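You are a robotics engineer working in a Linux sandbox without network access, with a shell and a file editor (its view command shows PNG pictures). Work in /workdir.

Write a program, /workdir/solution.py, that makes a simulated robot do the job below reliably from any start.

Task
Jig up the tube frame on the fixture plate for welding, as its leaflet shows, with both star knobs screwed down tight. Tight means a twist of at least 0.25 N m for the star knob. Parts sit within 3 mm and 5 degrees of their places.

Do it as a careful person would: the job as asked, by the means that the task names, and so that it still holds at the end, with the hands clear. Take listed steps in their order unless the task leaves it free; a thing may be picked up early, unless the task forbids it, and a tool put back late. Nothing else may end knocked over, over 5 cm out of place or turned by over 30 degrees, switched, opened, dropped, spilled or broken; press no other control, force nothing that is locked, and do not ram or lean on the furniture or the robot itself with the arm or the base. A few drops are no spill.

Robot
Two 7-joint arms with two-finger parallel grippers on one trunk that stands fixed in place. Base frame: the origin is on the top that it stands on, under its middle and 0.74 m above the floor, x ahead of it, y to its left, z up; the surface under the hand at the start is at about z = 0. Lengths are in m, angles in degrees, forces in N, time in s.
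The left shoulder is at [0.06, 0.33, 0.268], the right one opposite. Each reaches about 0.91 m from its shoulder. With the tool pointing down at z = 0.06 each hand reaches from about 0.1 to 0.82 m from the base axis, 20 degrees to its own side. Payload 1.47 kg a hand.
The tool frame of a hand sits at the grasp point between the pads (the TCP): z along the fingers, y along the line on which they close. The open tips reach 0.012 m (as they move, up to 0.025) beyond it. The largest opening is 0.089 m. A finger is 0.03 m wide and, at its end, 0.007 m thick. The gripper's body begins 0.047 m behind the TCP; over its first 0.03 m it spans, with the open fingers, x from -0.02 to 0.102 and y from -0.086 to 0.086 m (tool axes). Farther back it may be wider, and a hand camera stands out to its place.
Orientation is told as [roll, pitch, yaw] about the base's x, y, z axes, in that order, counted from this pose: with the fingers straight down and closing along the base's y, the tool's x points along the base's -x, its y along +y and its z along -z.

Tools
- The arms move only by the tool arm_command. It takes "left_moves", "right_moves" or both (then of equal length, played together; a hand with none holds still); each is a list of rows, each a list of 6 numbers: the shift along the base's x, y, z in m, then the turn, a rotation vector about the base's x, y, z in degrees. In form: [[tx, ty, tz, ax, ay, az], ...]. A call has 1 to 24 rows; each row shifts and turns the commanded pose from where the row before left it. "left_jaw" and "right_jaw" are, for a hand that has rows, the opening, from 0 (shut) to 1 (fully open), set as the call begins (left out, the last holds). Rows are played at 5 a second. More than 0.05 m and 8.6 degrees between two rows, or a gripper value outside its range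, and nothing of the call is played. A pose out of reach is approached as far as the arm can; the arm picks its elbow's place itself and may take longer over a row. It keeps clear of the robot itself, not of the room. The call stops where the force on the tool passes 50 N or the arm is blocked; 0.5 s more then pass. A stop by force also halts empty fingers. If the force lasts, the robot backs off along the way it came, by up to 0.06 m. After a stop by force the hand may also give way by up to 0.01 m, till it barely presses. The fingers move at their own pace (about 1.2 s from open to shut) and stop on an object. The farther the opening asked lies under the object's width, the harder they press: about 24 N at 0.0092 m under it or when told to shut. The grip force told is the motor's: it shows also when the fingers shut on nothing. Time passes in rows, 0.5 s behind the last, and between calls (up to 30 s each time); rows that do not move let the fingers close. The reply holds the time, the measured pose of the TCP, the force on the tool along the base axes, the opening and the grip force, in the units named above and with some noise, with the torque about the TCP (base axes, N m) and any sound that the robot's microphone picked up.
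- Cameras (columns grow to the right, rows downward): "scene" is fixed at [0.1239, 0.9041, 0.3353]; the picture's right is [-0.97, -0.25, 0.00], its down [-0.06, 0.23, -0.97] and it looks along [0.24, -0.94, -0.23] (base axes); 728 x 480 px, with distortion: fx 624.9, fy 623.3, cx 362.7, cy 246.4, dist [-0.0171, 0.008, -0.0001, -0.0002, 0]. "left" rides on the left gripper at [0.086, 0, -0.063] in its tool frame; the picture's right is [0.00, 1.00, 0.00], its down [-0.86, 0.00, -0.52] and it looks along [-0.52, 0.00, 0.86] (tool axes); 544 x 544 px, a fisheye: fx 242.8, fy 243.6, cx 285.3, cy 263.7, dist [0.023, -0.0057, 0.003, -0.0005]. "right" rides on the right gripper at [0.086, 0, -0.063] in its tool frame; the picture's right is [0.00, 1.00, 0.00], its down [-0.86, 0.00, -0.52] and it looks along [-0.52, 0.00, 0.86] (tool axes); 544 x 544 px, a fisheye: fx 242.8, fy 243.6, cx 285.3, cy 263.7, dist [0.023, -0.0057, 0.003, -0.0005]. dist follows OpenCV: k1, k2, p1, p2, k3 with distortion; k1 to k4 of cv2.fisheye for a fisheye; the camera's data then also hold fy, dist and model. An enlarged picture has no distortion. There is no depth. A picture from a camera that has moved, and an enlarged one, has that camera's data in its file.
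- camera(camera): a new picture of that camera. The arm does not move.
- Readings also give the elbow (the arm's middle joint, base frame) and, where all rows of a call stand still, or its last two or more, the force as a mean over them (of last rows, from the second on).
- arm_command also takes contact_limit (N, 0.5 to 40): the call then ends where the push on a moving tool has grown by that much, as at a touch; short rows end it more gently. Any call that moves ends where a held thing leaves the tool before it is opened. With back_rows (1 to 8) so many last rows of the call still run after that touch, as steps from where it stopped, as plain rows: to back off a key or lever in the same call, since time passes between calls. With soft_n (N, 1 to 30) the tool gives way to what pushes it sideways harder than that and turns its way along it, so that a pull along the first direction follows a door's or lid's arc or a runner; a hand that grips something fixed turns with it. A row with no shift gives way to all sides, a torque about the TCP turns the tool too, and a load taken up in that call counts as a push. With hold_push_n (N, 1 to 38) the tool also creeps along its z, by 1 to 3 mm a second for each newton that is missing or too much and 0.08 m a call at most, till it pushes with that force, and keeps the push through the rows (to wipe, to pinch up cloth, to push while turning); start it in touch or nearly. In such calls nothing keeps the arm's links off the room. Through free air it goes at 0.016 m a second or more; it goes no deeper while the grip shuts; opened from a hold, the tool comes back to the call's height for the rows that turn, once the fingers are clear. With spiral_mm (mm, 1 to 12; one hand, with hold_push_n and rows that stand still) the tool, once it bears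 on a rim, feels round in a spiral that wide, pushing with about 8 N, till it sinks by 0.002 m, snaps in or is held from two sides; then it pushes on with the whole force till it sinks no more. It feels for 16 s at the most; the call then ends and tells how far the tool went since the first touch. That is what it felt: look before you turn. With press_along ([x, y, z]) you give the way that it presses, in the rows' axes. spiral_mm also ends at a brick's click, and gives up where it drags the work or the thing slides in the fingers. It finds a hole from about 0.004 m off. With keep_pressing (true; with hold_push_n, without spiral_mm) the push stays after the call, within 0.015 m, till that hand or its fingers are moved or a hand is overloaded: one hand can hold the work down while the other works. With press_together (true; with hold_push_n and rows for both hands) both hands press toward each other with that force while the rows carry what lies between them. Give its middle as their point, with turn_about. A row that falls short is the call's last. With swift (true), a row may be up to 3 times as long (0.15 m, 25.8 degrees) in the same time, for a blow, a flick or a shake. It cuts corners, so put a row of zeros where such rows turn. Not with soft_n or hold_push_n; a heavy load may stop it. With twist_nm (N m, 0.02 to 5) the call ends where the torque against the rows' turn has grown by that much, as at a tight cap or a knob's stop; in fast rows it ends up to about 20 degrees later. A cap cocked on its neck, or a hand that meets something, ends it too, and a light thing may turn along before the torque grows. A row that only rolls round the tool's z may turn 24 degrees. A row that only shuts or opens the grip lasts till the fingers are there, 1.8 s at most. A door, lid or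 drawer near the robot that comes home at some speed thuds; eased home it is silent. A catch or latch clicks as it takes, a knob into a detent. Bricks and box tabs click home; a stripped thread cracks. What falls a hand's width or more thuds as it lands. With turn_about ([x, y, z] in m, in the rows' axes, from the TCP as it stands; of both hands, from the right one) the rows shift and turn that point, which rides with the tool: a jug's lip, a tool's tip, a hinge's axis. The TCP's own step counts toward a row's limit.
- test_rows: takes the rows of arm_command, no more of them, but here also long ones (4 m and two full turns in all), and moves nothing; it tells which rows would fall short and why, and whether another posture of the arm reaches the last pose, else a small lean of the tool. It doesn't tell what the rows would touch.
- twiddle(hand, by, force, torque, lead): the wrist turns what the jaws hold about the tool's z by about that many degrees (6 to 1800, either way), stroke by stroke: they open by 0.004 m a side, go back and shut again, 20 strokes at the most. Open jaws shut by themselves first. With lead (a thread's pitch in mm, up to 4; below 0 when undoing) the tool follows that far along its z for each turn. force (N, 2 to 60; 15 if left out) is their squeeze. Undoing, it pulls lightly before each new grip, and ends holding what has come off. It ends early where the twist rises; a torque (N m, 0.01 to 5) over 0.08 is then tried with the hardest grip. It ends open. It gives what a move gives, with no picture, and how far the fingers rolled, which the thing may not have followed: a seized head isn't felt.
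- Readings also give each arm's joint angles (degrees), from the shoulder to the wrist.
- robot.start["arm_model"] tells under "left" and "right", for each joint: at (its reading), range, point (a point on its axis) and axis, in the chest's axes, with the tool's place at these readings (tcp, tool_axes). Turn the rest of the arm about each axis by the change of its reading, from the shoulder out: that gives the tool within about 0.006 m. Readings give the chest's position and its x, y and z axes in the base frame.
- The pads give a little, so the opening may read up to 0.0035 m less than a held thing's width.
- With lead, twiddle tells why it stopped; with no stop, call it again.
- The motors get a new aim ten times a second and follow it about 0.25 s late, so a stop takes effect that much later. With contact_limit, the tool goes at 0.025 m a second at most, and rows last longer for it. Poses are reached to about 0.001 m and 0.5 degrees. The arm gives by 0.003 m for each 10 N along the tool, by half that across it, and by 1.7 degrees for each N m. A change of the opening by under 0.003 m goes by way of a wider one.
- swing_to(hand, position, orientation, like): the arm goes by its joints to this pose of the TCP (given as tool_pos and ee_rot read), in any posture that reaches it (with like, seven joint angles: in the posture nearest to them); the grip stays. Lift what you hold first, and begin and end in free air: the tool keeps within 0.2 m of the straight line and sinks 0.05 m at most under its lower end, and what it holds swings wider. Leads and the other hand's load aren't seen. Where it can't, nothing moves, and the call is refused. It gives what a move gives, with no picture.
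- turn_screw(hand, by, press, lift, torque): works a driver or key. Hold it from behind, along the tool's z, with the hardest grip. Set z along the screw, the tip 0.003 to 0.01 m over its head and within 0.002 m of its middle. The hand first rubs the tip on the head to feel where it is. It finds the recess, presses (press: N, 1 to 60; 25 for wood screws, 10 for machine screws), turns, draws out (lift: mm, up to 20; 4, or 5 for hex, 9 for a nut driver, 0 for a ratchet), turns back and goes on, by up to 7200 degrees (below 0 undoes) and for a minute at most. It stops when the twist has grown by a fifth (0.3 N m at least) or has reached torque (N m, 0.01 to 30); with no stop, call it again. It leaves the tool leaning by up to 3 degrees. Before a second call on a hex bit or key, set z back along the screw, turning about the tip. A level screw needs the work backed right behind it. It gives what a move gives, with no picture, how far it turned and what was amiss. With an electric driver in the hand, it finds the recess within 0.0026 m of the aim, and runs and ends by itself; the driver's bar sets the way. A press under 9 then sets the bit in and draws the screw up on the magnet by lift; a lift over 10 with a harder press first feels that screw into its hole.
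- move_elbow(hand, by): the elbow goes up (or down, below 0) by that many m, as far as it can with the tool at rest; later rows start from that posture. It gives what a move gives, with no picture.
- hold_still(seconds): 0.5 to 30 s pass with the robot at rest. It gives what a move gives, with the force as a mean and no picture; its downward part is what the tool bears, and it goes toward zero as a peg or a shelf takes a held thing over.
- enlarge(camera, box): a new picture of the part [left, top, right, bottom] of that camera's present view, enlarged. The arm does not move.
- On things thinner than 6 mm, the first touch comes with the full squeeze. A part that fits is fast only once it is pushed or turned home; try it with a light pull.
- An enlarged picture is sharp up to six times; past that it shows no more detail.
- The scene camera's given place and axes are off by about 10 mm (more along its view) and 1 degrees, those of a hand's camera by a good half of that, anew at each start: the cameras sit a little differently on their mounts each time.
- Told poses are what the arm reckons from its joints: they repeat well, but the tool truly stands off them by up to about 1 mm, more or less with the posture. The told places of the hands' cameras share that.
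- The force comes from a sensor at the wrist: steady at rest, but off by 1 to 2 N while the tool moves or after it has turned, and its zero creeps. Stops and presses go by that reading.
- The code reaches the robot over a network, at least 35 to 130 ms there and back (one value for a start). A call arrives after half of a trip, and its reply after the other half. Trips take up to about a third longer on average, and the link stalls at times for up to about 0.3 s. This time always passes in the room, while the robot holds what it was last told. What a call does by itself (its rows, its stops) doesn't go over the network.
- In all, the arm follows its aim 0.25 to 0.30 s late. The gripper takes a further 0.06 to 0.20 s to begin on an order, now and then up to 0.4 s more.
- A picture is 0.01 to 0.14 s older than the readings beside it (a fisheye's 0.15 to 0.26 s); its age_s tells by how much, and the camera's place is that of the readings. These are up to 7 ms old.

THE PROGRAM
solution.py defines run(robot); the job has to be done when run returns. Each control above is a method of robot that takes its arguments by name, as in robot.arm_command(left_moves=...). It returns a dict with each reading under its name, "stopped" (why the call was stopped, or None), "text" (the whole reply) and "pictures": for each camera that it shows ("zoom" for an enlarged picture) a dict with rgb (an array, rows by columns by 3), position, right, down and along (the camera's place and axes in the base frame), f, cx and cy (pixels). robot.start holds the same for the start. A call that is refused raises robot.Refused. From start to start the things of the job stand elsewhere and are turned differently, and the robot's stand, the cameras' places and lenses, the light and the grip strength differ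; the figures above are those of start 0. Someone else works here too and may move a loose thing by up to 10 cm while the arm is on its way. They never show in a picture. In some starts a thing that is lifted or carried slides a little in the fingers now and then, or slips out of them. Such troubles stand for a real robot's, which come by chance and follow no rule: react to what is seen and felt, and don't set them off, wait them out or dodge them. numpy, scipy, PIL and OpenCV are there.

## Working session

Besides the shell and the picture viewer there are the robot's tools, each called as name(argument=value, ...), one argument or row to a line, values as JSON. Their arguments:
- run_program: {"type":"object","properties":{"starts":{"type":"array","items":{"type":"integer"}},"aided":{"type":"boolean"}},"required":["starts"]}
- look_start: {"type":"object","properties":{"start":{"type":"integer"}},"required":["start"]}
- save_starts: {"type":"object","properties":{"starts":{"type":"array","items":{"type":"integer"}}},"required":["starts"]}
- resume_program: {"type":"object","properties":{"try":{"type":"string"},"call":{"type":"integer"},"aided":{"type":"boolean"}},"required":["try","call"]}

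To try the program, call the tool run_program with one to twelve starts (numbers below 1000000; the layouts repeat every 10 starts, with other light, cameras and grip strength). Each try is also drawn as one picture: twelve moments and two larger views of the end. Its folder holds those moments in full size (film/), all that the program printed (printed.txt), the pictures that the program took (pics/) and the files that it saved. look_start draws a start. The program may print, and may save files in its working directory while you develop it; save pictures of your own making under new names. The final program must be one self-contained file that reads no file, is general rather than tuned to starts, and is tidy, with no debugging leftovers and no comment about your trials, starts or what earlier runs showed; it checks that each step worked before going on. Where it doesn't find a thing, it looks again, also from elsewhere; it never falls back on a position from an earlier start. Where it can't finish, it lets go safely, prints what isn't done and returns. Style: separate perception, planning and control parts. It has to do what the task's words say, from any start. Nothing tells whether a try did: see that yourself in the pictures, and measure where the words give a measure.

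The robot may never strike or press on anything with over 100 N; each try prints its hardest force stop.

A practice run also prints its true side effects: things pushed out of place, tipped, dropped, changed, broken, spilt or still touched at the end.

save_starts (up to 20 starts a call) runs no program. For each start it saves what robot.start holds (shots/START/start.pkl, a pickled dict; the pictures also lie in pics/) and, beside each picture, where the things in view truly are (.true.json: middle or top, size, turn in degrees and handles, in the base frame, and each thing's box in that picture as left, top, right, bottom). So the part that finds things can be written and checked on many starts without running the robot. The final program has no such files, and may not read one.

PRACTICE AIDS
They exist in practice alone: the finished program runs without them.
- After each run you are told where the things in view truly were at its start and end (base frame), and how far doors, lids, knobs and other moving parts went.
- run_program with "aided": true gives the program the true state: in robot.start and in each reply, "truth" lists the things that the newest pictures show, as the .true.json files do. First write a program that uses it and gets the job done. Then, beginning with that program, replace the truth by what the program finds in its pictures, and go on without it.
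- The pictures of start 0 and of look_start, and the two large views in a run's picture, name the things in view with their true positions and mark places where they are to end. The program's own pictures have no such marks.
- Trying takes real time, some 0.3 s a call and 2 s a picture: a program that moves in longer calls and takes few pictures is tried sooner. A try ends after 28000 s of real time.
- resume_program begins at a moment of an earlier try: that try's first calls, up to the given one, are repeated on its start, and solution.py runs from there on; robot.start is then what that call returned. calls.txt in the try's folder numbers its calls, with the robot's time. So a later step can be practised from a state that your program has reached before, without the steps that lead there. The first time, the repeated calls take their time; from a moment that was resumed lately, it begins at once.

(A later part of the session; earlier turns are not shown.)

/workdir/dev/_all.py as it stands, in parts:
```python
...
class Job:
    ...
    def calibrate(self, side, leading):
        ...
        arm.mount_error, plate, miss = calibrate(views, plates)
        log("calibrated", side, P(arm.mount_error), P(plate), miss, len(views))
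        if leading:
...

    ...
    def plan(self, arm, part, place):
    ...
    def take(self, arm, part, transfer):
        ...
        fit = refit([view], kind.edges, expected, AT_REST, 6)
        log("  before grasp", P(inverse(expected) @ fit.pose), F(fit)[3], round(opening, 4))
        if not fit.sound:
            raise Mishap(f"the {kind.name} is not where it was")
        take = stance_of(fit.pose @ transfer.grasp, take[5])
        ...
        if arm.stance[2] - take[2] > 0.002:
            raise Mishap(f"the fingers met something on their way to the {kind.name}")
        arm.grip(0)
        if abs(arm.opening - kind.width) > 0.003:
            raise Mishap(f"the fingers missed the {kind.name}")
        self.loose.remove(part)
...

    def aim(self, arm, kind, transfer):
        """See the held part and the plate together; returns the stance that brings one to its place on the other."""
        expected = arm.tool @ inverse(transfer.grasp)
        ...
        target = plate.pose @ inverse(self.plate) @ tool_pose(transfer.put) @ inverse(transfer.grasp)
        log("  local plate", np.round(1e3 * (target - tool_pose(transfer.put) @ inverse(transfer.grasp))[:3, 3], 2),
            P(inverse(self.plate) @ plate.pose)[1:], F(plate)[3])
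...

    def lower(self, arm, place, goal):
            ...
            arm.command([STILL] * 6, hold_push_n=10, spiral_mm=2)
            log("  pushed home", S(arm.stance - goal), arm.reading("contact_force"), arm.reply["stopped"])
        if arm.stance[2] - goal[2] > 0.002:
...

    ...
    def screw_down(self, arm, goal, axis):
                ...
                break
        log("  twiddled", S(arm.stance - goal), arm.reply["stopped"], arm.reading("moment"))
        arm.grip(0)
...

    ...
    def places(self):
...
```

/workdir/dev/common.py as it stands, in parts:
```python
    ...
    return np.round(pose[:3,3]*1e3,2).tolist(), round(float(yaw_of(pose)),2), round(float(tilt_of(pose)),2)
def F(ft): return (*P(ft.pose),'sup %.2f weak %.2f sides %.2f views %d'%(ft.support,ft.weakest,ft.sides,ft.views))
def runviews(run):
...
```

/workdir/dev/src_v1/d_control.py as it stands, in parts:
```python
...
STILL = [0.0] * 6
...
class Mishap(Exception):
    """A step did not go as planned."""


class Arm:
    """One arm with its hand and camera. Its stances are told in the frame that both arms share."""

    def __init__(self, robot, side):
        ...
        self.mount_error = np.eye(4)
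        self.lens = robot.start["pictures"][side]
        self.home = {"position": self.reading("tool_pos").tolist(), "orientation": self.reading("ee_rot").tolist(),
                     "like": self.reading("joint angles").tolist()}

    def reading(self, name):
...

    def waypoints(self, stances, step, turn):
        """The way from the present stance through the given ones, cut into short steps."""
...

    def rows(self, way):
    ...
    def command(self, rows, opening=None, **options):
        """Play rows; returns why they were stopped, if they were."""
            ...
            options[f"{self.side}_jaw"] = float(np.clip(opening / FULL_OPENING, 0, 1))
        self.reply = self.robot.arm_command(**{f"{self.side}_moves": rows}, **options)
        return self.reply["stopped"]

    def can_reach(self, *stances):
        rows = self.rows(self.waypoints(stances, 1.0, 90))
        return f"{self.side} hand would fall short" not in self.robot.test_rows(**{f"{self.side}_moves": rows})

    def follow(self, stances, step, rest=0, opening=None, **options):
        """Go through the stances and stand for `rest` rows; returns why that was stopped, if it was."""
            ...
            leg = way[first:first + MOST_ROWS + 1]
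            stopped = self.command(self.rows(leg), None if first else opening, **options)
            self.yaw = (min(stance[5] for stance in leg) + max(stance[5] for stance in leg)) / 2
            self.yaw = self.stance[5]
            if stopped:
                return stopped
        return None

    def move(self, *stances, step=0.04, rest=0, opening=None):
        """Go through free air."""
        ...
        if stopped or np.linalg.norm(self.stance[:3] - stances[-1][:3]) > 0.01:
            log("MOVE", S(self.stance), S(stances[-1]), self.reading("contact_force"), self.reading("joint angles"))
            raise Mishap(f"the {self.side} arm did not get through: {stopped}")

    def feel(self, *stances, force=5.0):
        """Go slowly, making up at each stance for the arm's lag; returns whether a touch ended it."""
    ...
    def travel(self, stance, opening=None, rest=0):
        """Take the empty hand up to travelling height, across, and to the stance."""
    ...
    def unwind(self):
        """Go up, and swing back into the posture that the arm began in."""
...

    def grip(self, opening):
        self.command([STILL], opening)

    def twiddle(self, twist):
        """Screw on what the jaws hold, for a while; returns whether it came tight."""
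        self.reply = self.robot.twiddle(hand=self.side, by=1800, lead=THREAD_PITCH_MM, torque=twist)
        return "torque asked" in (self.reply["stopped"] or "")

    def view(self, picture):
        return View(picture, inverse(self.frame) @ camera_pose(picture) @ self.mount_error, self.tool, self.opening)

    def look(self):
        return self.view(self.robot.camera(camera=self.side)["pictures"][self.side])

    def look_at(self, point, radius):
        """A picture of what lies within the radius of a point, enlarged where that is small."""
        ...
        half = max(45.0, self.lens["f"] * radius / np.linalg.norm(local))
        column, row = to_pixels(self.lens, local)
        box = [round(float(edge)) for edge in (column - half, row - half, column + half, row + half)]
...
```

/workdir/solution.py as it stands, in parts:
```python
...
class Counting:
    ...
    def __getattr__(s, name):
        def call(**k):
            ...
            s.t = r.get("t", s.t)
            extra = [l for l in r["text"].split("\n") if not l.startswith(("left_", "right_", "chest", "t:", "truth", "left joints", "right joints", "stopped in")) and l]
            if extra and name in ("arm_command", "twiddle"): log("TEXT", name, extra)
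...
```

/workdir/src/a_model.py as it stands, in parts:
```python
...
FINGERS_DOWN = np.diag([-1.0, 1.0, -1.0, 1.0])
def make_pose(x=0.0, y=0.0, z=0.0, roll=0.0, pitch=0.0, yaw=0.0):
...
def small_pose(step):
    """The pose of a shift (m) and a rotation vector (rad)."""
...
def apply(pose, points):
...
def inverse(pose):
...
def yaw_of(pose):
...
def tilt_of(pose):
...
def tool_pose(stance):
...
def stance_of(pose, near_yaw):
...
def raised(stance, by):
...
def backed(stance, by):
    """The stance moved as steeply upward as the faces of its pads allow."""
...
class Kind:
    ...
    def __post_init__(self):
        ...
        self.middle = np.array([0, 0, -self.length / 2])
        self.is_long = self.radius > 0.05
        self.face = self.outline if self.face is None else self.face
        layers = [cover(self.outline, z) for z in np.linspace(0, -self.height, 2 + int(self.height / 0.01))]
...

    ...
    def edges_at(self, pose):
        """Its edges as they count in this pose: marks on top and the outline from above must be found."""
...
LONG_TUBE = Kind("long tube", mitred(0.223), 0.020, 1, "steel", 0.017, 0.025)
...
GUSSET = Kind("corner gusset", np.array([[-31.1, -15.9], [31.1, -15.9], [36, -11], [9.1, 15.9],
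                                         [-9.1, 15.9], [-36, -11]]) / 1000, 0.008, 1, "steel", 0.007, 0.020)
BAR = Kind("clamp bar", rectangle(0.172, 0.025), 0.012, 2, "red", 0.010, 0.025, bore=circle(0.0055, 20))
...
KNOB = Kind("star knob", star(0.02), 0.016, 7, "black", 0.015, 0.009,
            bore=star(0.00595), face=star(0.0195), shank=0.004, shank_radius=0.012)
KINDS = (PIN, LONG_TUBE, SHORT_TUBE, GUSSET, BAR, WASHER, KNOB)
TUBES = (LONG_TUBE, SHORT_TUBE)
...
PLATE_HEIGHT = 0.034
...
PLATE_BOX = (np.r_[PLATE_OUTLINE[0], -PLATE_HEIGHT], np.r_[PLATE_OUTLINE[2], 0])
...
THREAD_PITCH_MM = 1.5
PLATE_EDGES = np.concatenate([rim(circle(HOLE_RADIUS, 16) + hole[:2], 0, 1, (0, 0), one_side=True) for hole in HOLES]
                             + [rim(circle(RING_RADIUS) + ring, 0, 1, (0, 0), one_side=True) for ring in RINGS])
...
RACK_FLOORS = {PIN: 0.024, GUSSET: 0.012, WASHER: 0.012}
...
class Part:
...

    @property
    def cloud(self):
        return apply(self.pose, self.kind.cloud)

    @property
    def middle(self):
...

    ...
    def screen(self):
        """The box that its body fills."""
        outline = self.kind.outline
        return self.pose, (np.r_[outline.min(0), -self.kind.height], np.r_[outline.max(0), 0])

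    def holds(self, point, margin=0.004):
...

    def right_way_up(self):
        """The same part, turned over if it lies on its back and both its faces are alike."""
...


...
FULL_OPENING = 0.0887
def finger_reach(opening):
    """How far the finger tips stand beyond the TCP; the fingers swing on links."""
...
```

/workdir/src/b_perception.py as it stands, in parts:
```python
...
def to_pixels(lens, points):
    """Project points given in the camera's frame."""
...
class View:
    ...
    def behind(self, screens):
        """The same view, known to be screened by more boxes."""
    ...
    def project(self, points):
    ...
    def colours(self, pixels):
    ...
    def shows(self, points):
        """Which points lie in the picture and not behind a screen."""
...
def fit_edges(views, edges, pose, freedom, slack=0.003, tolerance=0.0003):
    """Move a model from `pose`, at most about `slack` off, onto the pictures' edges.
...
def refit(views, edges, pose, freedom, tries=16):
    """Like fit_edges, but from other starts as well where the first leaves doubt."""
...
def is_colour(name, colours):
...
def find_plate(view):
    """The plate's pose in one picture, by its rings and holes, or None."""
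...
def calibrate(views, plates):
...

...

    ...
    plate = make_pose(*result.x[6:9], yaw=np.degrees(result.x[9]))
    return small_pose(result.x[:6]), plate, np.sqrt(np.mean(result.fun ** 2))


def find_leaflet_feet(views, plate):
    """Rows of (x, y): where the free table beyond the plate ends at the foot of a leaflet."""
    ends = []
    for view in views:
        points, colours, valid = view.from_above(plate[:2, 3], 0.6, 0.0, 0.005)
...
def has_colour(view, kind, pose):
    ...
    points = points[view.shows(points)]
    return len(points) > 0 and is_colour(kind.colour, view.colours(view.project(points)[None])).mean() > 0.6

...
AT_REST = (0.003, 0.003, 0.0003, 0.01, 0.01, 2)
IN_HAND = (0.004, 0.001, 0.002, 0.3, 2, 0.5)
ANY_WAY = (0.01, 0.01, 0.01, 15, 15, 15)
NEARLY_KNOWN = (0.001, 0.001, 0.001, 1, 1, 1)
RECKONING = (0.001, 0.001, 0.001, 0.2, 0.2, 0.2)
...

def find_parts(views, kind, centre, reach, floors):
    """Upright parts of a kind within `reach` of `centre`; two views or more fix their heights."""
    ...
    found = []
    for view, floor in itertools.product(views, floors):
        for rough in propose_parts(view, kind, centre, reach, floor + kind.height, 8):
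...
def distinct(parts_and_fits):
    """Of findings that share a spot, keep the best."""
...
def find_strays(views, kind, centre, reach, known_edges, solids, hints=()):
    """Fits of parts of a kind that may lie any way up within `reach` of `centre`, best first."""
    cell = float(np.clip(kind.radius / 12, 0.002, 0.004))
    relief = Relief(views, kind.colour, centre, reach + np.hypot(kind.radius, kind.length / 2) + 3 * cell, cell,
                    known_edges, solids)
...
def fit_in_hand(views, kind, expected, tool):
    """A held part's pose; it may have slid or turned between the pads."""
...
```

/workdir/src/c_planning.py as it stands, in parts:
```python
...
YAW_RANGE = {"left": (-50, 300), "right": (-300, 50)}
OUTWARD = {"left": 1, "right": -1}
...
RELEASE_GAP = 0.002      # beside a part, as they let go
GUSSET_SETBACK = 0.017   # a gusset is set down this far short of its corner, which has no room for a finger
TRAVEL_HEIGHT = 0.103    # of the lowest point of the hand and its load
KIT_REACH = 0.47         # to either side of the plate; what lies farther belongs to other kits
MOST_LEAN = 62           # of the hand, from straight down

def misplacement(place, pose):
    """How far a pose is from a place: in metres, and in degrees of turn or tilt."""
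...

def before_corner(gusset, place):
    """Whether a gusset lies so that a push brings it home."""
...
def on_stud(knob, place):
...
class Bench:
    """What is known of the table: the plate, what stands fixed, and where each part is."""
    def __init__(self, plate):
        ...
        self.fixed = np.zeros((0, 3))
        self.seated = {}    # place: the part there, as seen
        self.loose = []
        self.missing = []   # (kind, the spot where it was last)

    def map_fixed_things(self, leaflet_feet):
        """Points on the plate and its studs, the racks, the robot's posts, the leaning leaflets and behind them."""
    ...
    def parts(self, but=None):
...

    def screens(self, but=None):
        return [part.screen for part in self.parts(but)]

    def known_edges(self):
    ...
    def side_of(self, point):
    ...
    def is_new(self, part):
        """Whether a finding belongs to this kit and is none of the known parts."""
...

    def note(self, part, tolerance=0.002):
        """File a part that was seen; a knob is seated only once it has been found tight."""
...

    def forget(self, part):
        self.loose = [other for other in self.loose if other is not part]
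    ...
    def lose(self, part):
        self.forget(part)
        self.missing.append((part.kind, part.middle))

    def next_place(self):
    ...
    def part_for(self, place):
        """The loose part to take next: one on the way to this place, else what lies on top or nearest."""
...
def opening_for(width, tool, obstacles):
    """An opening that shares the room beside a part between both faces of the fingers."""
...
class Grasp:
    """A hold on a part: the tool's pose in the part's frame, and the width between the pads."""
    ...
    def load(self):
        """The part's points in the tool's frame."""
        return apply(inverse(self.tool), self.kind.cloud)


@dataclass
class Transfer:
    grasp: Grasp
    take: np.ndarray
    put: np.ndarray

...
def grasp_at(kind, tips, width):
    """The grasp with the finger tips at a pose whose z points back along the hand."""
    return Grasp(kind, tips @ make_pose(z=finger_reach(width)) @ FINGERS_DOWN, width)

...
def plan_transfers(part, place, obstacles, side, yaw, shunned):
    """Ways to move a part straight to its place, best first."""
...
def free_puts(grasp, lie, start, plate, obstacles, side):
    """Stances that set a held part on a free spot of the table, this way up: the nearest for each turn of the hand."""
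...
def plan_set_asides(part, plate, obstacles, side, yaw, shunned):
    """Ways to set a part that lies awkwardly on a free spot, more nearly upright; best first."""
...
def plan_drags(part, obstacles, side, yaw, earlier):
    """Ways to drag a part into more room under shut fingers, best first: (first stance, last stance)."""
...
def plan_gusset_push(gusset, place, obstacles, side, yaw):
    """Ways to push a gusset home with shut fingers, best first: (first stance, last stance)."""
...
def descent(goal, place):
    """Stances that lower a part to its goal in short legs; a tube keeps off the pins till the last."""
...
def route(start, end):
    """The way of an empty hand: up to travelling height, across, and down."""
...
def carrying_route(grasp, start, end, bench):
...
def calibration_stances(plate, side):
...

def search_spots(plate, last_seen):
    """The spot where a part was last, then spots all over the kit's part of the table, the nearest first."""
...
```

```bash
cd /workdir && python3 - <<'E'
s=open('src/a_model.py').read()
s=s.replace('''        """The box that its body fills."""
        outline = self.kind.outline
        return self.pose, (np.r_[outline.min(0), -self.kind.height], np.r_[outline.max(0), 0])
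''','''        """A box just inside its body."""
        outline = self.kind.outline
        return self.pose, (np.r_[outline.min(0), -self.kind.height] + 0.0013, np.r_[outline.max(0), 0] - 0.0013)
''')
s=s.replace('''        self.is_long = self.radius > 0.05
''','''        self.span = np.hypot(self.radius, self.length / 2)
        self.is_long = self.radius > 0.05
''')
open('src/a_model.py','w').write(s)
s=open('src/b_perception.py').read()
s=s.replace('np.hypot(kind.radius, kind.length / 2)','kind.span')
open('src/b_perception.py','w').write(s)
s=open('src/c_planning.py').read()
s=s.replace('''    return Grasp(kind, tips @ make_pose(z=finger_reach(width)) @ FINGERS_DOWN, width)''','''    centred = make_pose(y=kind.outline[:, 1].max() - kind.width / 2)
    return Grasp(kind, centred @ tips @ make_pose(z=finger_reach(width)) @ FINGERS_DOWN, width)''')
s=s.replace('''        self.missing = []   # (kind, the spot where it was last)
''','''        self.last_seen = {}  # kind: where to begin the search for a part that is lacking
        self.tolerance = TOLERANCE
''').replace("self.seated = {}    # place","self.seated = {}     # place")
s=s.replace('''MOST_LEAN = 62 ''','''TOLERANCE = 0.002        # of a seated part
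MOST_LEAN = 62 ''')
s=s.replace('''    def screens(self, but=None):
        return [part.screen for part in self.parts(but)]
''','''    def screens(self, above=0.0):
        """The boxes of the studs, and of the parts that rise above a height."""
        return self.studs + [part.screen for part in self.parts() if part.cloud[:, 2].max() > above]

    def lacks(self, kind):
        return sum(place.kind is kind for place in self.places) > sum(part.kind is kind for part in self.parts())

    def uppermost(self, part):
        """The top of the pile that a part lies under, or else the part itself."""
        cloud = part.cloud
        below = cKDTree(cloud[:, :2])
        for other in self.parts(part):
            over = other.cloud[below.query(other.cloud[:, :2])[0] < 0.002]
            if len(over) and over[:, 2].min() > cloud[cKDTree(over[:, :2]).query(cloud[:, :2])[0] < 0.004, 2].mean():
                return self.uppermost(other) if other.middle[2] > part.middle[2] else other
        return part
''')
a=s.index('    def note(self'); b=s.index('    def forget')
s=s[:a]+'''    def note(self, part):
        """File a part that was seen; a knob is seated only once it has been found tight."""
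        part = part.right_way_up()
        for place in self.places:
            if place.kind is part.kind is not KNOB and place not in self.seated and sits_at(place, part.pose, self.tolerance):
                self.seated[place] = part
                return
        self.loose.append(part)

'''+s[b:]
s=s.replace('''        self.missing.append((part.kind, part.middle))''','''        self.last_seen[part.kind] = part.middle''')
s=s.replace('''def before_corner(''','''def sits_at(place, pose, tolerance):
    distance, angle = misplacement(place, pose)
    return distance < tolerance and angle < (4 if place.kind.turns else 8)


def before_corner(''')
s=s.replace('''        return apply(inverse(self.tool), self.kind.cloud)
''','''        return apply(inverse(self.tool), self.kind.cloud)

    def depth(self, stance):
        """How far the hand must back off from this stance for its finger tips to be clear of the part."""
        way = (backed(stance, 1.0) - stance)[:3] @ tool_pose(stance)[:3, :3]
        tips = np.array([[x, 0, finger_reach(self.width)] for x in (-0.0155, 0.0155)])
        return (self.load[np.abs(self.load[:, 0]) < 0.04] @ way).max() - (tips @ way).min()
''')
open('src/c_planning.py','w').write(s)

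s=open('src/d_control.py').read()
s=s.replace('''    """A step did not go as planned."""
''','''    """A step did not go as planned."""


class Stuck(Mishap):
    """An arm did not get where it was sent."""
''')
s=s.replace('''        self.lens = robot.start["pictures"][side]
''','''        self.lens = robot.start["pictures"][side]
        self.load = None            # the grasp on the part that it carries
''')
s=s.replace('''    def waypoints(''','''    @property
    def holding(self):
        return self.load is not None and self.opening > self.load.width - 0.0028

    def waypoints(''')
s=s.replace('''        return self.reply["stopped"]

    def can_reach''','''        stopped = self.reply["stopped"]
        if self.load and (not self.holding or "left the tool" in (stopped or "")):
            raise Mishap(f"the {self.load.kind.name} slipped out of the fingers")
        return stopped

    def can_reach''')
s=s.replace('''            stopped = self.command(self.rows(leg), None if first else opening, **options)
            self.yaw = (min(stance[5] for stance in leg) + max(stance[5] for stance in leg)) / 2
            self.yaw = self.stance[5]
''','''            self.yaw = (min(stance[5] for stance in leg) + max(stance[5] for stance in leg)) / 2
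            stopped = self.command(self.rows(leg), None if first else opening, **options)
            self.yaw = self.stance[5]
''')
s=s.replace('raise Mishap(f"the {self.side} arm did not get through','raise Stuck(f"the {self.side} arm did not get through')
a=s.index('    def grip('); b=s.index('    def view(')
s=s[:a]+'''    def grip(self, opening):
        self.command([STILL], opening)

    def let_go(self, width):
        """Open just enough, and draw the fingers off the part."""
        self.load = None
        self.grip(width + 2 * RELEASE_GAP)
        self.move(backed(self.stance, 0.055), step=0.015, rest=3)

    def twiddle(self, by, twist):
        """Turn what the jaws hold along its thread; returns whether it came tight."""
        self.reply = self.robot.twiddle(hand=self.side, by=by, lead=THREAD_PITCH_MM * np.sign(by), torque=twist)
        return "torque asked" in (self.reply["stopped"] or "")

'''+s[b:]
a=s.index('        column, row = to_pixels')
s=s[:a]+'''        if half > 130:
            return self.look()
        column, row = np.clip(to_pixels(self.lens, local), half, len(self.lens["rgb"]) - half)
        box = [round(float(edge)) for edge in (column - half, row - half, column + half, row + half)]
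        return self.view(self.robot.enlarge(camera=self.side, box=box)["pictures"]["zoom"])


class Team:
    """Both arms: one works while the other keeps out of its way."""

    def __init__(self, robot):
        self.arms = {side: Arm(robot, side) for side in OUTWARD}
        self.busy = self.arms["left"]
        self.parked = None

    def use(self, side, plate):
        arm, other = self.arms[side], self.arms["left" if side == "right" else "right"]
        if self.busy.wound_up:
            log("UNWIND", self.busy.reading("joint angles"))
            self.busy.unwind()
        if other is not self.parked:
            self.busy = other
            other.travel(rest_stance(plate, other.side))
            self.parked = other
        self.busy = arm
        return arm
'''
open('src/d_control.py','w').write(s)
E
cat > src/e_job.py <<'E'


# ======================================================================================
# The job: looking
# ======================================================================================


class Scout:
    """Moves the cameras about, and keeps the bench up to date."""

    def __init__(self, team):
        self.team, self.bench = team, None

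    def arm(self, side):
        return self.team.use(side, self.bench.plate)

    def set_up(self):
        """Find the plate, calibrate both cameras on it, and find the parts and what is in the way."""
        self.bench = Bench(self.find_the_plate())
        views = self.calibrate("left") + self.survey("left") + self.calibrate("right") + self.survey("right")
        self.bench.map_fixed_things(find_leaflet_feet(views, self.bench.plate))
        self.bench.last_seen = {kind: self.bench.plate[:3, 3] for kind in KINDS if self.bench.lacks(kind)}
        log("set up", P(self.bench.plate), [kind.name for kind in self.bench.last_seen])

    def find_the_plate(self):
        def views():
            for arm in self.team.arms.values():
                yield arm.view(arm.lens)
            for x, y, arm in itertools.product((0.35, 0.45), (0.15, 0.3), self.team.arms.values()):
                arm.travel(np.array([x, OUTWARD[arm.side] * y, 0.3, 0, 0, 0]), rest=3)
                yield arm.look()

        for plate in map(find_plate, views()):
            if plate is not None:
                return make_pose(*plate[:2, 3], PLATE_HEIGHT, yaw=yaw_of(plate))
        raise Mishap("the fixture plate was not found")

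    def calibrate(self, side):
        """Measure how a camera sits on its hand; the left arm's reckoning of the plate leads."""
        arm, views, plates = self.arm(side), [], []
        stances = calibration_stances(self.bench.plate, side)
        for stance in stances + [raised(stance, 0.03) for stance in stances]:
            if len(views) < len(stances):
                arm.travel(stance, rest=3)
                view = arm.look()
                plate = find_plate(view)
                if plate is not None:
                    views.append(view)
                    plates.append(plate)
        if len(views) < 3:
            raise Mishap(f"the {side} camera does not make out the plate")
        arm.mount_error, plate = calibrate(views, plates)
        log("calibrated", side, P(arm.mount_error), P(plate), len(views))
        if side == "left":
            self.bench = Bench(make_pose(*plate[:2, 3], PLATE_HEIGHT, yaw=yaw_of(plate)))
        arm.frame = plate @ inverse(self.bench.plate)
        for view in views:
            view.camera = inverse(arm.frame) @ view.camera @ arm.mount_error
        return views

    def survey(self, side):
        """Look over one side of the table and note the parts that stand there."""
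        arm, views = self.arm(side), []
        stances = survey_stances(self.bench.plate, side)
        for stance in stances:
            arm.travel(stance, opening=FULL_OPENING, rest=3)
            views.append(arm.look())
        centre = np.mean(stances, axis=0)[:2] - [0.03, 0]
        found = [(Part(kind, fit.pose), fit) for kind in KINDS
                 for fit in find_parts(views, kind, centre, 0.3, RACK_FLOORS.get(kind, 0.0))]
        for part in distinct(found):
            if self.bench.side_of(part.middle) == side and self.bench.is_new(part):
                self.bench.note(part)
        log("survey", side, [(p.kind.name[-3:], *np.round(1e3 * p.pose[:3, 3]).astype(int).tolist()) for p in self.bench.loose])
        return views

    def look_from(self, arm, eyes, point=None, radius=None):
        """Pictures from the eyes that the arm can get to, enlarged if a point and a radius are given."""
        views, obstacles = [], self.bench.obstacles()
        for eye in eyes:
            for stance in viewing_stances(eye, obstacles, arm.side, arm.stance[5]):
                if arm.can_reach(*route(arm.stance, stance)):
                    arm.travel(stance, opening=FULL_OPENING, rest=3)
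                    views.append(arm.look() if point is None else arm.look_at(point, radius))
                    break
        return views

    def strays(self, views, kind, centre, reach, hints=()):
        bench = self.bench
        if len(views) < 2:
            return []
        solids = [(bench.plate, PLATE_BOX), *bench.screens()]
        fits = find_strays(views, kind, centre, reach, bench.known_edges(), solids, hints)
        log("  strays", kind.name, len(views), [(*M(kind, fit), bench.is_new(Part(kind, fit.pose))) for fit in fits[:3]])
        return [fit for fit in fits if bench.is_new(Part(kind, fit.pose))]

    def search(self, kind, last_seen):
        """Look for a lacking part, where it was last and then all over the table, until one is made out from near."""
        doubtful = []
        for spot in search_spots(self.bench.plate, last_seen):
            arm = self.arm(self.bench.side_of(spot))
            views = self.look_from(arm, eyes_around(spot, 0.08, 0.24))
            log("SEARCH", kind.name, np.round(spot, 3), keep(self.bench, kind, spot, views, None))
            for rough in self.strays(views, kind, spot, 0.16)[:3]:
                middle = apply(rough.pose, kind.middle)
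                if rough.support < 0.65 or any(Part(kind, fit.pose).holds(middle) for fit in doubtful):
                    continue
                eyes = [np.r_[middle[:2], 0.2], *eyes_around(middle, 0.065, 0.2)]
                close = self.look_from(arm, eyes, middle, kind.span + 0.025)
                log("  close", keep(self.bench, kind, middle, close, rough.pose))
                for fit in self.strays(close, kind, middle, 0.02, [rough.pose])[:1]:
                    if fit.merit > 0.92:
                        return self.bench.note(Part(kind, fit.pose))
                    doubtful.append(fit)
        best = max(doubtful, key=lambda fit: fit.merit, default=None)
        if best and best.merit > 0.75:
            self.bench.note(Part(kind, best.pose))

    def inspect(self, arm, expected):
        """Look at a part that was just put down, and note where it is."""
        kind = expected.kind
        screens = self.bench.screens(expected.pose[2, 3] + 0.003)

        def measure(views):
            return refit([view.behind(screens) for view in views], kind.edges_at(expected.pose), expected.pose, AT_REST, 6)

        fit = measure([arm.look_at(expected.middle, kind.span + 0.012)])
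        log("  inspect", P(inverse(expected.pose) @ fit.pose), F(fit)[3])
        if not (fit.sound and fit.sides > 0.9 and sits_at(expected, fit.pose, 0.0015)):
            views = self.look_from(arm, [np.r_[expected.middle[:2], 0.2]], expected.middle, kind.span + 0.012)
            fit = measure(views) if views else fit
            log("  again", P(inverse(expected.pose) @ fit.pose), F(fit)[3])
        if fit.sound:
            self.bench.note(Part(kind, fit.pose))

    def review(self):
        """Check from all round that the seated parts are still in their places; returns those that are not."""
        bench, shifted = self.bench, []
        views = self.look_from(self.arm(self.team.busy.side), eyes_around(bench.plate[:3, 3], 0.11, 0.24))
        for place, part in bench.seated.items():
            if views and part.kind is not KNOB:
                screens = bench.screens(part.pose[2, 3] + 0.003)
                fit = refit([view.behind(screens) for view in views], part.kind.edges_at(part.pose), part.pose, SEATED, 6)
                log("  review", part.kind.name, P(inverse(place.pose) @ fit.pose), F(fit)[3])
                if not sits_at(place, fit.pose, 0.0025) if fit.sound else fit.sides > 0.7 and fit.support < 0.5:
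                    shifted.append(part)
        return shifted


# ======================================================================================
# The job: handling
# ======================================================================================

TIGHTENING_TWIST = 0.4
PROOF_TWIST = 0.3
MOST_TRIES = 16  # for one place


class Job:
    def __init__(self, robot):
        self.robot = robot
        self.team = Team(robot)
        self.scout = Scout(self.team)
        self.shunned = []       # poses of the tool in which a grasp failed
        self.drags = []
        self.disturbed = False  # whether seated parts may have been shifted since the last review

    @property
    def bench(self):
        return self.scout.bench

    def work(self):
        """Fill the places in the leaflet's order, whatever has become of the parts meanwhile."""
        self.scout.set_up()
        self.fill_all()

    def fill_all(self):
        tries = dict.fromkeys(self.bench.places, 0)
        while place := self.bench.next_place():
            tries[place] += 1
            if tries[place] > MOST_TRIES:
                raise Mishap(f"no way was found to fit a {place.kind.name}")
            self.bench.tolerance = TOLERANCE if tries[place] < 6 else 0.0028
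            log("STEP", self.bench.places.index(place), place.kind.name, tries[place], dump(self))
            try:
                self.advance(place)
            except (Mishap, self.robot.Refused) as mishap:
                print(f"Trying again: {mishap}.")
                log("MISHAP", mishap)
                self.recover(mishap)

    def advance(self, place):
        """Take the next step toward filling a place."""
        bench = self.bench
        while bench.last_seen:
            kind, spot = next(iter(bench.last_seen.items()))
            if bench.lacks(kind):
                self.scout.search(kind, spot)
            del bench.last_seen[kind]
        if place is not bench.next_place():
            return
        begun = {part.kind for part in bench.seated.values()}
        if (self.disturbed or place.kind is BAR and BAR not in begun) and LONG_TUBE in begun and KNOB not in begun:
            shifted = self.scout.review()
            self.disturbed = False
            for part in shifted:
                bench.lose(part)
            if shifted:
                return
        part = bench.part_for(place)
        if part is None:
            self.scout.search(place.kind, bench.plate[:3, 3])
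        elif not (self.push_home(part, place) or self.bring(part, place) or self.make_room(bench.uppermost(part))):
            bench.lose(part)
            self.shunned.clear()
            raise Stuck(f"the hands cannot get at the {part.kind.name}")

    def choose(self, part, plan, way):
        """The first of the planned options whose way an arm can go, the nearer arm first: (arm, option)."""
        near = self.bench.side_of(part.middle)
        for side in sorted(OUTWARD, key=lambda side: side != near):
            options = list(itertools.islice(plan(side, self.team.arms[side].stance[5]), 80))
            log("  options", side, len(options))
            if options and (side == near or abs(part.middle[1]) < 0.3):
                arm, refused = self.scout.arm(side), set()
                for option in options:
                    first, *others = way(option)
                    if first.tobytes() not in refused:
                        if arm.can_reach(*route(arm.stance, first), *others):
                            log("  chose", side, S(first), S(others[-1]), len(refused))
                            return arm, option
                        if not arm.can_reach(*route(arm.stance, first)):
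                            refused.add(first.tobytes())
        return None, None

    def way_of(self, transfer):
        return [transfer.take, *carrying_route(transfer.grasp, transfer.take, transfer.put, self.bench)]

    # ---- to the place

    def bring(self, part, place):
        """Move a part straight to its place, or a gusset to just short of it; returns whether there was a way."""
        kind, bench = part.kind, self.bench
        if bench.uppermost(part) is not part:
            return False
        target = Part(kind, place.pose @ make_pose(y=-GUSSET_SETBACK)) if kind is GUSSET else place
        obstacles = bench.obstacles(part)
        arm, transfer = self.choose(
            part, lambda side, yaw: plan_transfers(part, target, obstacles, side, yaw, self.shunned), self.way_of)
        if arm is None:
            return False
        self.grip(arm, part, transfer)
        if kind is KNOB and on_stud(part, place):
            arm.load = None
            self.screw_down(arm, place, raised(arm.stance, place.pose[2, 3] - part.pose[2, 3]))
            return True
        self.lift(arm)
        above = raised(transfer.put, kind.entry + 0.013)
        arm.move(*carrying_route(transfer.grasp, arm.stance, above, bench), step=0.03, rest=3)
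        for _ in range(3):
            goal = self.aim(arm, transfer)
            if self.lower(arm, target, goal):
                break
            arm.move(raised(arm.stance, goal[2] + kind.entry + 0.013 - arm.stance[2]), step=0.01, rest=3)
        else:
            raise Mishap(f"the {kind.name} did not go into its place")
        bench.last_seen[kind] = target.middle
        if kind is KNOB:
            arm.load = None
            self.screw_down(arm, place, goal)
        else:
            arm.let_go(kind.width)
            self.scout.inspect(arm, target)
        return True

    def grip(self, arm, part, transfer):
        """Come over a part, see that it is still there, and close the fingers on it."""
        kind, grasp, take = part.kind, transfer.grasp, transfer.take
        depth, level = grasp.depth(take), tilt_of(part.pose) < 3
        opening = opening_for(grasp.width, tool_pose(take), self.bench.obstacles(part))
        arm.travel(backed(take, depth + 0.035), opening=opening, rest=3)
        self.bench.lose(part)
        expected = tool_pose(take) @ inverse(grasp.tool)
        view = arm.look_at(part.middle, kind.span + 0.012).behind(self.bench.screens(part.cloud[:, 2].max() + 0.003))
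        fit = refit([view], kind.edges_at(expected), expected, AT_REST if level else NEARLY_KNOWN, 6)
        log("  before grasp", P(inverse(expected) @ fit.pose), F(fit)[3], round(opening, 4), round(depth, 4))
        self.shunned.append(tool_pose(take))
        if fit.sound or fit.support > 0.7 and not level:
            take = stance_of(fit.pose @ grasp.tool, take[5])
        elif level and len(self.shunned) == 1:
            raise Mishap(f"the {kind.name} is not where it was")
        arm.move(backed(take, depth + 0.01))
        arm.feel(backed(take, depth + 0.006), backed(take, depth + 0.002), take)
        log("  down", S(arm.stance - take), bool(arm.reply["stopped"]), arm.reading("contact_force"))
        if arm.stance[2] - take[2] > 0.002:
            raise Mishap(f"the fingers met something on their way to the {kind.name}")
        arm.grip(0)
        log("  shut", arm.opening, grasp.width)
        if abs(arm.opening - grasp.width) > 0.0025:
            arm.grip(opening)
            raise Mishap(f"the fingers missed the {kind.name}")
        arm.load = grasp

    def lift(self, arm):
        grasp = arm.load
        if arm.feel(raised(arm.stance, grasp.kind.shank + 0.005), force=20):
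            arm.let_go(grasp.width)
            raise Mishap(f"the {grasp.kind.name} is caught")
        self.shunned.clear()

    def aim(self, arm, transfer):
        """See the held part and the plate together; returns the stance that brings one to its place on the other."""
        kind, bench = arm.load.kind, self.bench
        expected = arm.tool @ inverse(transfer.grasp.tool)
        ends = (-1, 1) if kind in TUBES else (0,)
        spots = apply(expected, [kind.middle + [end * (kind.radius - 0.015), 0, 0] for end in ends])
        wide = arm.look()
        close = [arm.look_at(spot, min(kind.radius, 0.02) + 0.018) for spot in spots if kind not in TUBES or wide.shows(spot[None])]
        held = fit_in_hand([wide] * kind.is_long + close, kind, expected, arm.tool)
        log("  in hand", P(inverse(expected) @ held.pose), F(held)[3], len(close))
        if held.support < 0.65:
            raise Mishap(f"the {kind.name} cannot be made out in the fingers")
        arm.load = Grasp(kind, inverse(held.pose) @ arm.tool, kind.width)
        screens = bench.screens() + [Part(kind, held.pose).screen]
        plate = fit_edges([view.behind(screens) for view in [wide, *close]], PLATE_EDGES, bench.plate, RECKONING, 0.0015)
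        target = plate.pose @ inverse(bench.plate) @ tool_pose(transfer.put) @ inverse(transfer.grasp.tool)
        log("  local plate", np.round(1e3 * (target - tool_pose(transfer.put) @ inverse(transfer.grasp.tool))[:3, 3], 2), F(plate)[3])
        return stance_of(target @ arm.load.tool, transfer.put[5])

    def lower(self, arm, place, goal):
        """Bring the held part down; returns whether it went into its place, or a knob onto its thread."""
        arm.feel(*descent(goal, place))
        log("  lowered", S(arm.stance - goal), bool(arm.reply["stopped"]), arm.reading("contact_force"))
        if place.kind is KNOB:
            return self.start_thread(arm, place)
        if arm.stance[2] - goal[2] > 0.0015 and place.kind is not GUSSET:
            arm.command([STILL] * 6, hold_push_n=10, spiral_mm=2)
            log("  pushed home", S(arm.stance - goal), arm.reading("contact_force"), arm.reply["stopped"])
        return arm.stance[2] - goal[2] < 0.002

    def push_home(self, gusset, place):
        """Push a gusset that lies before its corner into it; returns whether there was a way."""
        if gusset.kind is not GUSSET or not before_corner(gusset, place):
            return False
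        obstacles = self.bench.obstacles(gusset)
        arm, push = self.choose(gusset, lambda side, yaw: plan_gusset_push(gusset, place, obstacles, side, yaw), list)
        if arm is None:
            return False
        first, last = push
        arm.travel(raised(first, 0.055), opening=0)
        arm.grip(0)
        self.bench.lose(gusset)
        arm.move(raised(first, 0.018))
        arm.feel(raised(first, 0.014), raised(first, 0.01), first)
        if arm.stance[2] - first[2] > 0.004:
            raise Mishap("the fingers met something behind the gusset")
        arm.feel(last, force=4)
        log("  pushed", S(arm.stance - last), bool(arm.reply["stopped"]), arm.reading("contact_force"))
        back = arm.stance + 0.004 * (first - last) / np.linalg.norm((first - last)[:3])
        arm.move(back, raised(back, 0.06), step=0.015, rest=3)
        self.scout.inspect(arm, place)
        return True

    # ---- the knobs

    def start_thread(self, arm, place):
        """Press the knob on the stud and turn it as far as the wrist goes; a light pull tells whether it has taken."""
        first, axis = arm.stance, make_pose(*place.pose[:3, 3])
        turns = np.arange(0, YAW_RANGE[arm.side][0] + 20 - first[5], -15)
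        way = [stance_of(axis @ make_pose(yaw=turn) @ inverse(axis) @ arm.tool, first[5] + turn) for turn in turns]
        arm.follow(way, 0.01, hold_push_n=5, twist_nm=PROOF_TWIST)
        log("  started", S(arm.stance - first), arm.reply["stopped"], arm.reading("contact_force"), arm.reading("moment"))
        here = arm.stance
        taken = arm.feel(raised(here, 0.005), force=8)
        log("  pull", S(arm.stance - first), taken, arm.reading("contact_force"))
        if taken:
            arm.move(np.r_[axis[:2, 3], here[2] + 0.001, 0, 0, here[5]])
        else:
            arm.move(raised(here, 0.012), raised(first, 0.012))
        return taken

    def screw_down(self, arm, place, goal):
        """Screw the knob tight and prove it; one that is tight above its seat is taken off again."""
        any(arm.twiddle(1800, TIGHTENING_TWIST) for _ in range(5))
        log("  twiddled", S(arm.stance - goal), arm.reply["stopped"], arm.reading("moment"))
        arm.grip(0)
        here = arm.stance
        tight = arm.follow([here - [0, 0, 0, 0, 0, turn] for turn in range(1, 16)], 0.01, twist_nm=PROOF_TWIST)
        log("  twist", arm.opening, S(arm.stance - here), tight, arm.reading("moment"))
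        down = here[2] - goal[2] < 0.003
        if tight and not down:
            arm.twiddle(-1800, 2 * TIGHTENING_TWIST)
        arm.let_go(KNOB.width)
        if not (tight and down):
            raise Mishap("the star knob did not come tight on its seat")
        self.bench.seated[place] = Part(KNOB, place.pose)

    # ---- out of trouble

    def make_room(self, part):
        """Set a part aside, more nearly upright, or else drag it clear; returns whether there was a way."""
        bench, obstacles = self.bench, self.bench.obstacles(part)
        self.disturbed = True
        arm, transfer = self.choose(
            part, lambda side, yaw: plan_set_asides(part, bench.plate, obstacles, side, yaw, self.shunned), self.way_of)
        if arm is not None:
            self.grip(arm, part, transfer)
            self.lift(arm)
            self.set_down(arm, transfer.put)
            return True
        arm, drag = self.choose(part, lambda side, yaw: plan_drags(part, obstacles, side, yaw, self.drags), list)
        if arm is not None:
            self.drag(arm, part, *drag)
        return arm is not None

    def set_down(self, arm, put):
        grasp = arm.load
        arm.move(*carrying_route(grasp, arm.stance, raised(put, 0.014), self.bench), step=0.03)
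        self.bench.last_seen[grasp.kind] = apply(tool_pose(put), grasp.load.mean(0))
        arm.feel(raised(put, 0.004), raised(put, -0.006), force=3)
        log("  set down", S(arm.stance - put), bool(arm.reply["stopped"]), arm.reading("contact_force"))
        arm.let_go(grasp.width)

    def drag(self, arm, part, first, last):
        self.drags.append((first, last))
        arm.travel(raised(first, 0.03), opening=0)
        arm.grip(0)
        self.bench.lose(part)
        if arm.feel(raised(first, 0.008), raised(first, -0.008), force=3):
            log("  drag from", S(arm.stance - first))
            arm.follow([arm.stance + last - first], 0.005, hold_push_n=8)
        log("  dragged", S(arm.stance - first), S(last - first), arm.reply["stopped"], arm.reading("contact_force"))
        self.bench.last_seen[part.kind] = arm.stance[:3]
        arm.move(raised(arm.stance, 0.03), step=0.015)

    def recover(self, mishap):
        """Put down what the hand still holds, and get the hand clear."""
        arm, self.disturbed = self.team.busy, True
        try:
            if arm.holding:
                self.put_away(arm)
        except (Mishap, self.robot.Refused) as second:
            print(f"Also, {second}.")
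            log("SECOND", second)
        if arm.load:
            self.bench.last_seen[arm.load.kind] = arm.stance[:3]
            held, width, arm.load = arm.holding, arm.load.width, None
            if held:
                arm.feel(raised(arm.stance, -arm.stance[2]))
                arm.grip(width + 2 * RELEASE_GAP)
        arm.follow([backed(arm.stance, 0.04)], 0.015)
        if isinstance(mishap, Stuck):
            arm.unwind()

    def put_away(self, arm):
        """Set the held part on a free spot, as it now hangs in the fingers."""
        grasp, here = arm.load, arm.stance
        lie = arm.tool @ inverse(grasp.tool)
        lie = np.eye(4) if tilt_of(lie) < 20 else lie
        for put in free_puts(grasp, lie, here, self.bench.plate, self.bench.obstacles(), arm.side):
            if arm.can_reach(*carrying_route(grasp, here, put, self.bench)):
                return self.set_down(arm, put)

    def finish(self):
        """Take a last look, draw both hands clear, and tell what is not done."""
        bench = self.bench
        if bench is None:
            return
        undone = [place for place in bench.places if place not in bench.seated]
        try:
            undone += self.scout.review()
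            self.team.busy.travel(rest_stance(bench.plate, self.team.busy.side))
        except (Mishap, self.robot.Refused) as mishap:
            self.recover(mishap)
        print("Not in place: " + ", ".join(part.kind.name for part in undone) if undone else "The frame is jigged up.")


def run(robot):
    job = Job(robot)
    try:
        job.work()
    except (Mishap, robot.Refused) as mishap:
        print(f"Giving up: {mishap}.")
    job.finish()
E
python3 - <<'E'
s=open('/workdir/src/b_perception.py').read()
s=s.replace("return small_pose(result.x[:6]), plate, np.sqrt(np.mean(result.fun ** 2))","return small_pose(result.x[:6]), plate")
s=s.replace("def find_parts(views, kind, centre, reach, floors):","def find_parts(views, kind, centre, reach, floor):").replace("for view, floor in itertools.product(views, floors):","for view in views:")
s=s.replace("ANY_WAY = (","SEATED = (0.002, 0.002, 0.001, 1, 1, 2)\nANY_WAY = (")
s=s.replace("is_colour(kind.colour, view.colours(view.project(points)[None])).mean() > 0.6","is_colour(kind.colour, view.colours(view.project(points)[None])).mean() > 0.6")
open('/workdir/src/b_perception.py','w').write(s)
E
cat > src/z_dev.py <<'E'


import base64, pickle, time, traceback
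STATE = None
INJECT = None
LOG = open("log.txt", "a")
def log(*a):
    print(ROBOT.n, round(ROBOT.t), *[x for x in a if x is not None], file=LOG, flush=True)
def P(pose):
    return np.round(pose[:3,3]*1e3,2).tolist(), round(float(yaw_of(pose)),2), round(float(tilt_of(pose)),2)
def F(ft): return (*P(ft.pose),'sup %.2f weak %.2f sides %.2f views %d'%(ft.support,ft.weakest,ft.sides,ft.views))
def M(kind, ft): return np.round(1e3*apply(ft.pose,kind.middle)).astype(int).tolist(), round(tilt_of(ft.pose)), 'm%.2f s%.2f w%.2f'%(ft.merit,ft.support,ft.weakest)
def S(s): return np.round(np.r_[s[:3]*1e3,s[3:]],1).tolist()
class Counting:
    def __init__(s, robot):
        s.robot, s.start, s.Refused, s.n, s.t, s.truth = robot, robot.start, robot.Refused, 0, 0, []
    def __getattr__(s, name):
        def call(**k):
            s.n += 1
            r = getattr(s.robot, name)(**k)
            if name == "test_rows":
                s.n -= 1
                return r["text"] if isinstance(r, dict) else r
            s.t = r.get("t", s.t); s.truth = r.get("truth", s.truth)
            extra = [l for l in r["text"].split("\n") if not l.startswith(("left_", "right_", "chest", "t:", "truth", "left joints", "right joints", "stopped in")) and l]
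            if extra and name in ("arm_command", "twiddle"): log("TEXT", name, extra)
            return r
        return call
def bench_state(b):
    return dict(plate=b.plate, fixed=np.float32(b.fixed), loose=[(p.kind.name, p.pose) for p in b.loose],
                seated=[(b.places.index(pl), p.pose) for pl, p in b.seated.items()], last_seen={k.name: v for k, v in b.last_seen.items()})
def bench_from(st):
    by = {k.name: k for k in KINDS}; b = Bench(st["plate"]); b.fixed = np.float64(st["fixed"])
    b.loose = [Part(by[n], p) for n, p in st["loose"]]; b.seated = {b.places[i]: Part(b.places[i].kind, p) for i, p in st["seated"]}
    b.last_seen = {by[k]: v for k, v in st["last_seen"].items()}
    return b
def keep(bench, kind, spot, views, hint):
    pickle.dump(dict(bench=bench_state(bench), kind=kind.name, spot=spot, hint=hint, truth=ROBOT.truth,
        views=[(v.lens, cv2.imencode(".png", v.image.astype(np.uint8))[1], v.camera, v.screens[0][0]) for v in views]), open(f"seek_{ROBOT.n:04d}.pkl", "wb"))
    mine = sorted((t for t in ROBOT.truth if t["name"] == kind.name and not any(p.holds(np.array(t["centre"]), 0.006) for p in bench.parts())),
                  key=lambda t: np.linalg.norm(np.array(t["centre"][:2]) - spot[:2]))
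    return "TRUE " + str([(np.round(1e3*np.array(t["centre"])).astype(int).tolist(), t["tilt"]) for t in mine[:2]])
def dump(job):
    t = job.team
    st = dict(n=ROBOT.n, bench=bench_state(job.bench), busy=t.busy.side, parked=t.parked.side, disturbed=job.disturbed, shunned=job.shunned, drags=job.drags,
              arms={s: (a.frame, a.yaw, a.mount, a.mount_error, {x: y for x, y in a.lens.items() if x != "rgb"}, a.home) for s, a in t.arms.items()})
    pickle.dump(st, open(f"state_{ROBOT.n:04d}.pkl", "wb"))
def restore(robot):
    st = pickle.loads(base64.b64decode(STATE))
    job = Job.__new__(Job); t = job.team = Team.__new__(Team); t.arms = {}; robot.n = st["n"]
    for s, v in st["arms"].items():
        a = t.arms[s] = Arm.__new__(Arm)
        a.robot, a.side, a.reply, a.load = robot, s, robot.start, None
        a.frame, a.yaw, a.mount, a.mount_error, a.lens, a.home = v; a.lens["rgb"] = np.zeros((544, 544, 3))
    t.busy, t.parked = t.arms[st["busy"]], t.arms[st["parked"]]
    job.robot, job.scout, job.shunned, job.drags, job.disturbed = robot, Scout(t), st["shunned"], st["drags"], st["disturbed"]
    job.scout.bench = bench_from(st["bench"])
    return job
plain_run = run
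def run(robot):
    global ROBOT
    ROBOT = robot = Counting(robot)
    try:
        if INJECT: INJECT(robot)
        if not STATE: return plain_run(robot)
        job = restore(robot)
        try: job.fill_all()
        except Mishap as e: log("GAVE UP", e)
        job.finish()
    except (Exception, SystemExit):
        log(traceback.format_exc()); print(traceback.format_exc())
E
git -C /workdir status >/dev/null 2>&1; grep -n "test_rows" -r dev/src_v1 | cut -c1-200; cat runs/014_start4/calls.txt | sed -n '30,45p' | cut -c1-120
```

```text
dev/src_v1/d_control.py:67:        return f"{self.side} hand would fall short" not in self.robot.test_rows(**{f"{self.side}_moves": rows})
30 76.9 s camera
31 79.1 s arm_command
32 79.2 s camera
33 81.2 s arm_command
34 81.3 s camera
35 83.4 s arm_command
36 83.4 s camera
37 102.3 s test_rows
38 104.5 s arm_command
39 104.6 s enlarge
40 105.5 s arm_command
41 106.2 s arm_command
42 107.1 s arm_command
43 108.7 s arm_command
44 110.1 s arm_command
45 111.3 s arm_command
```

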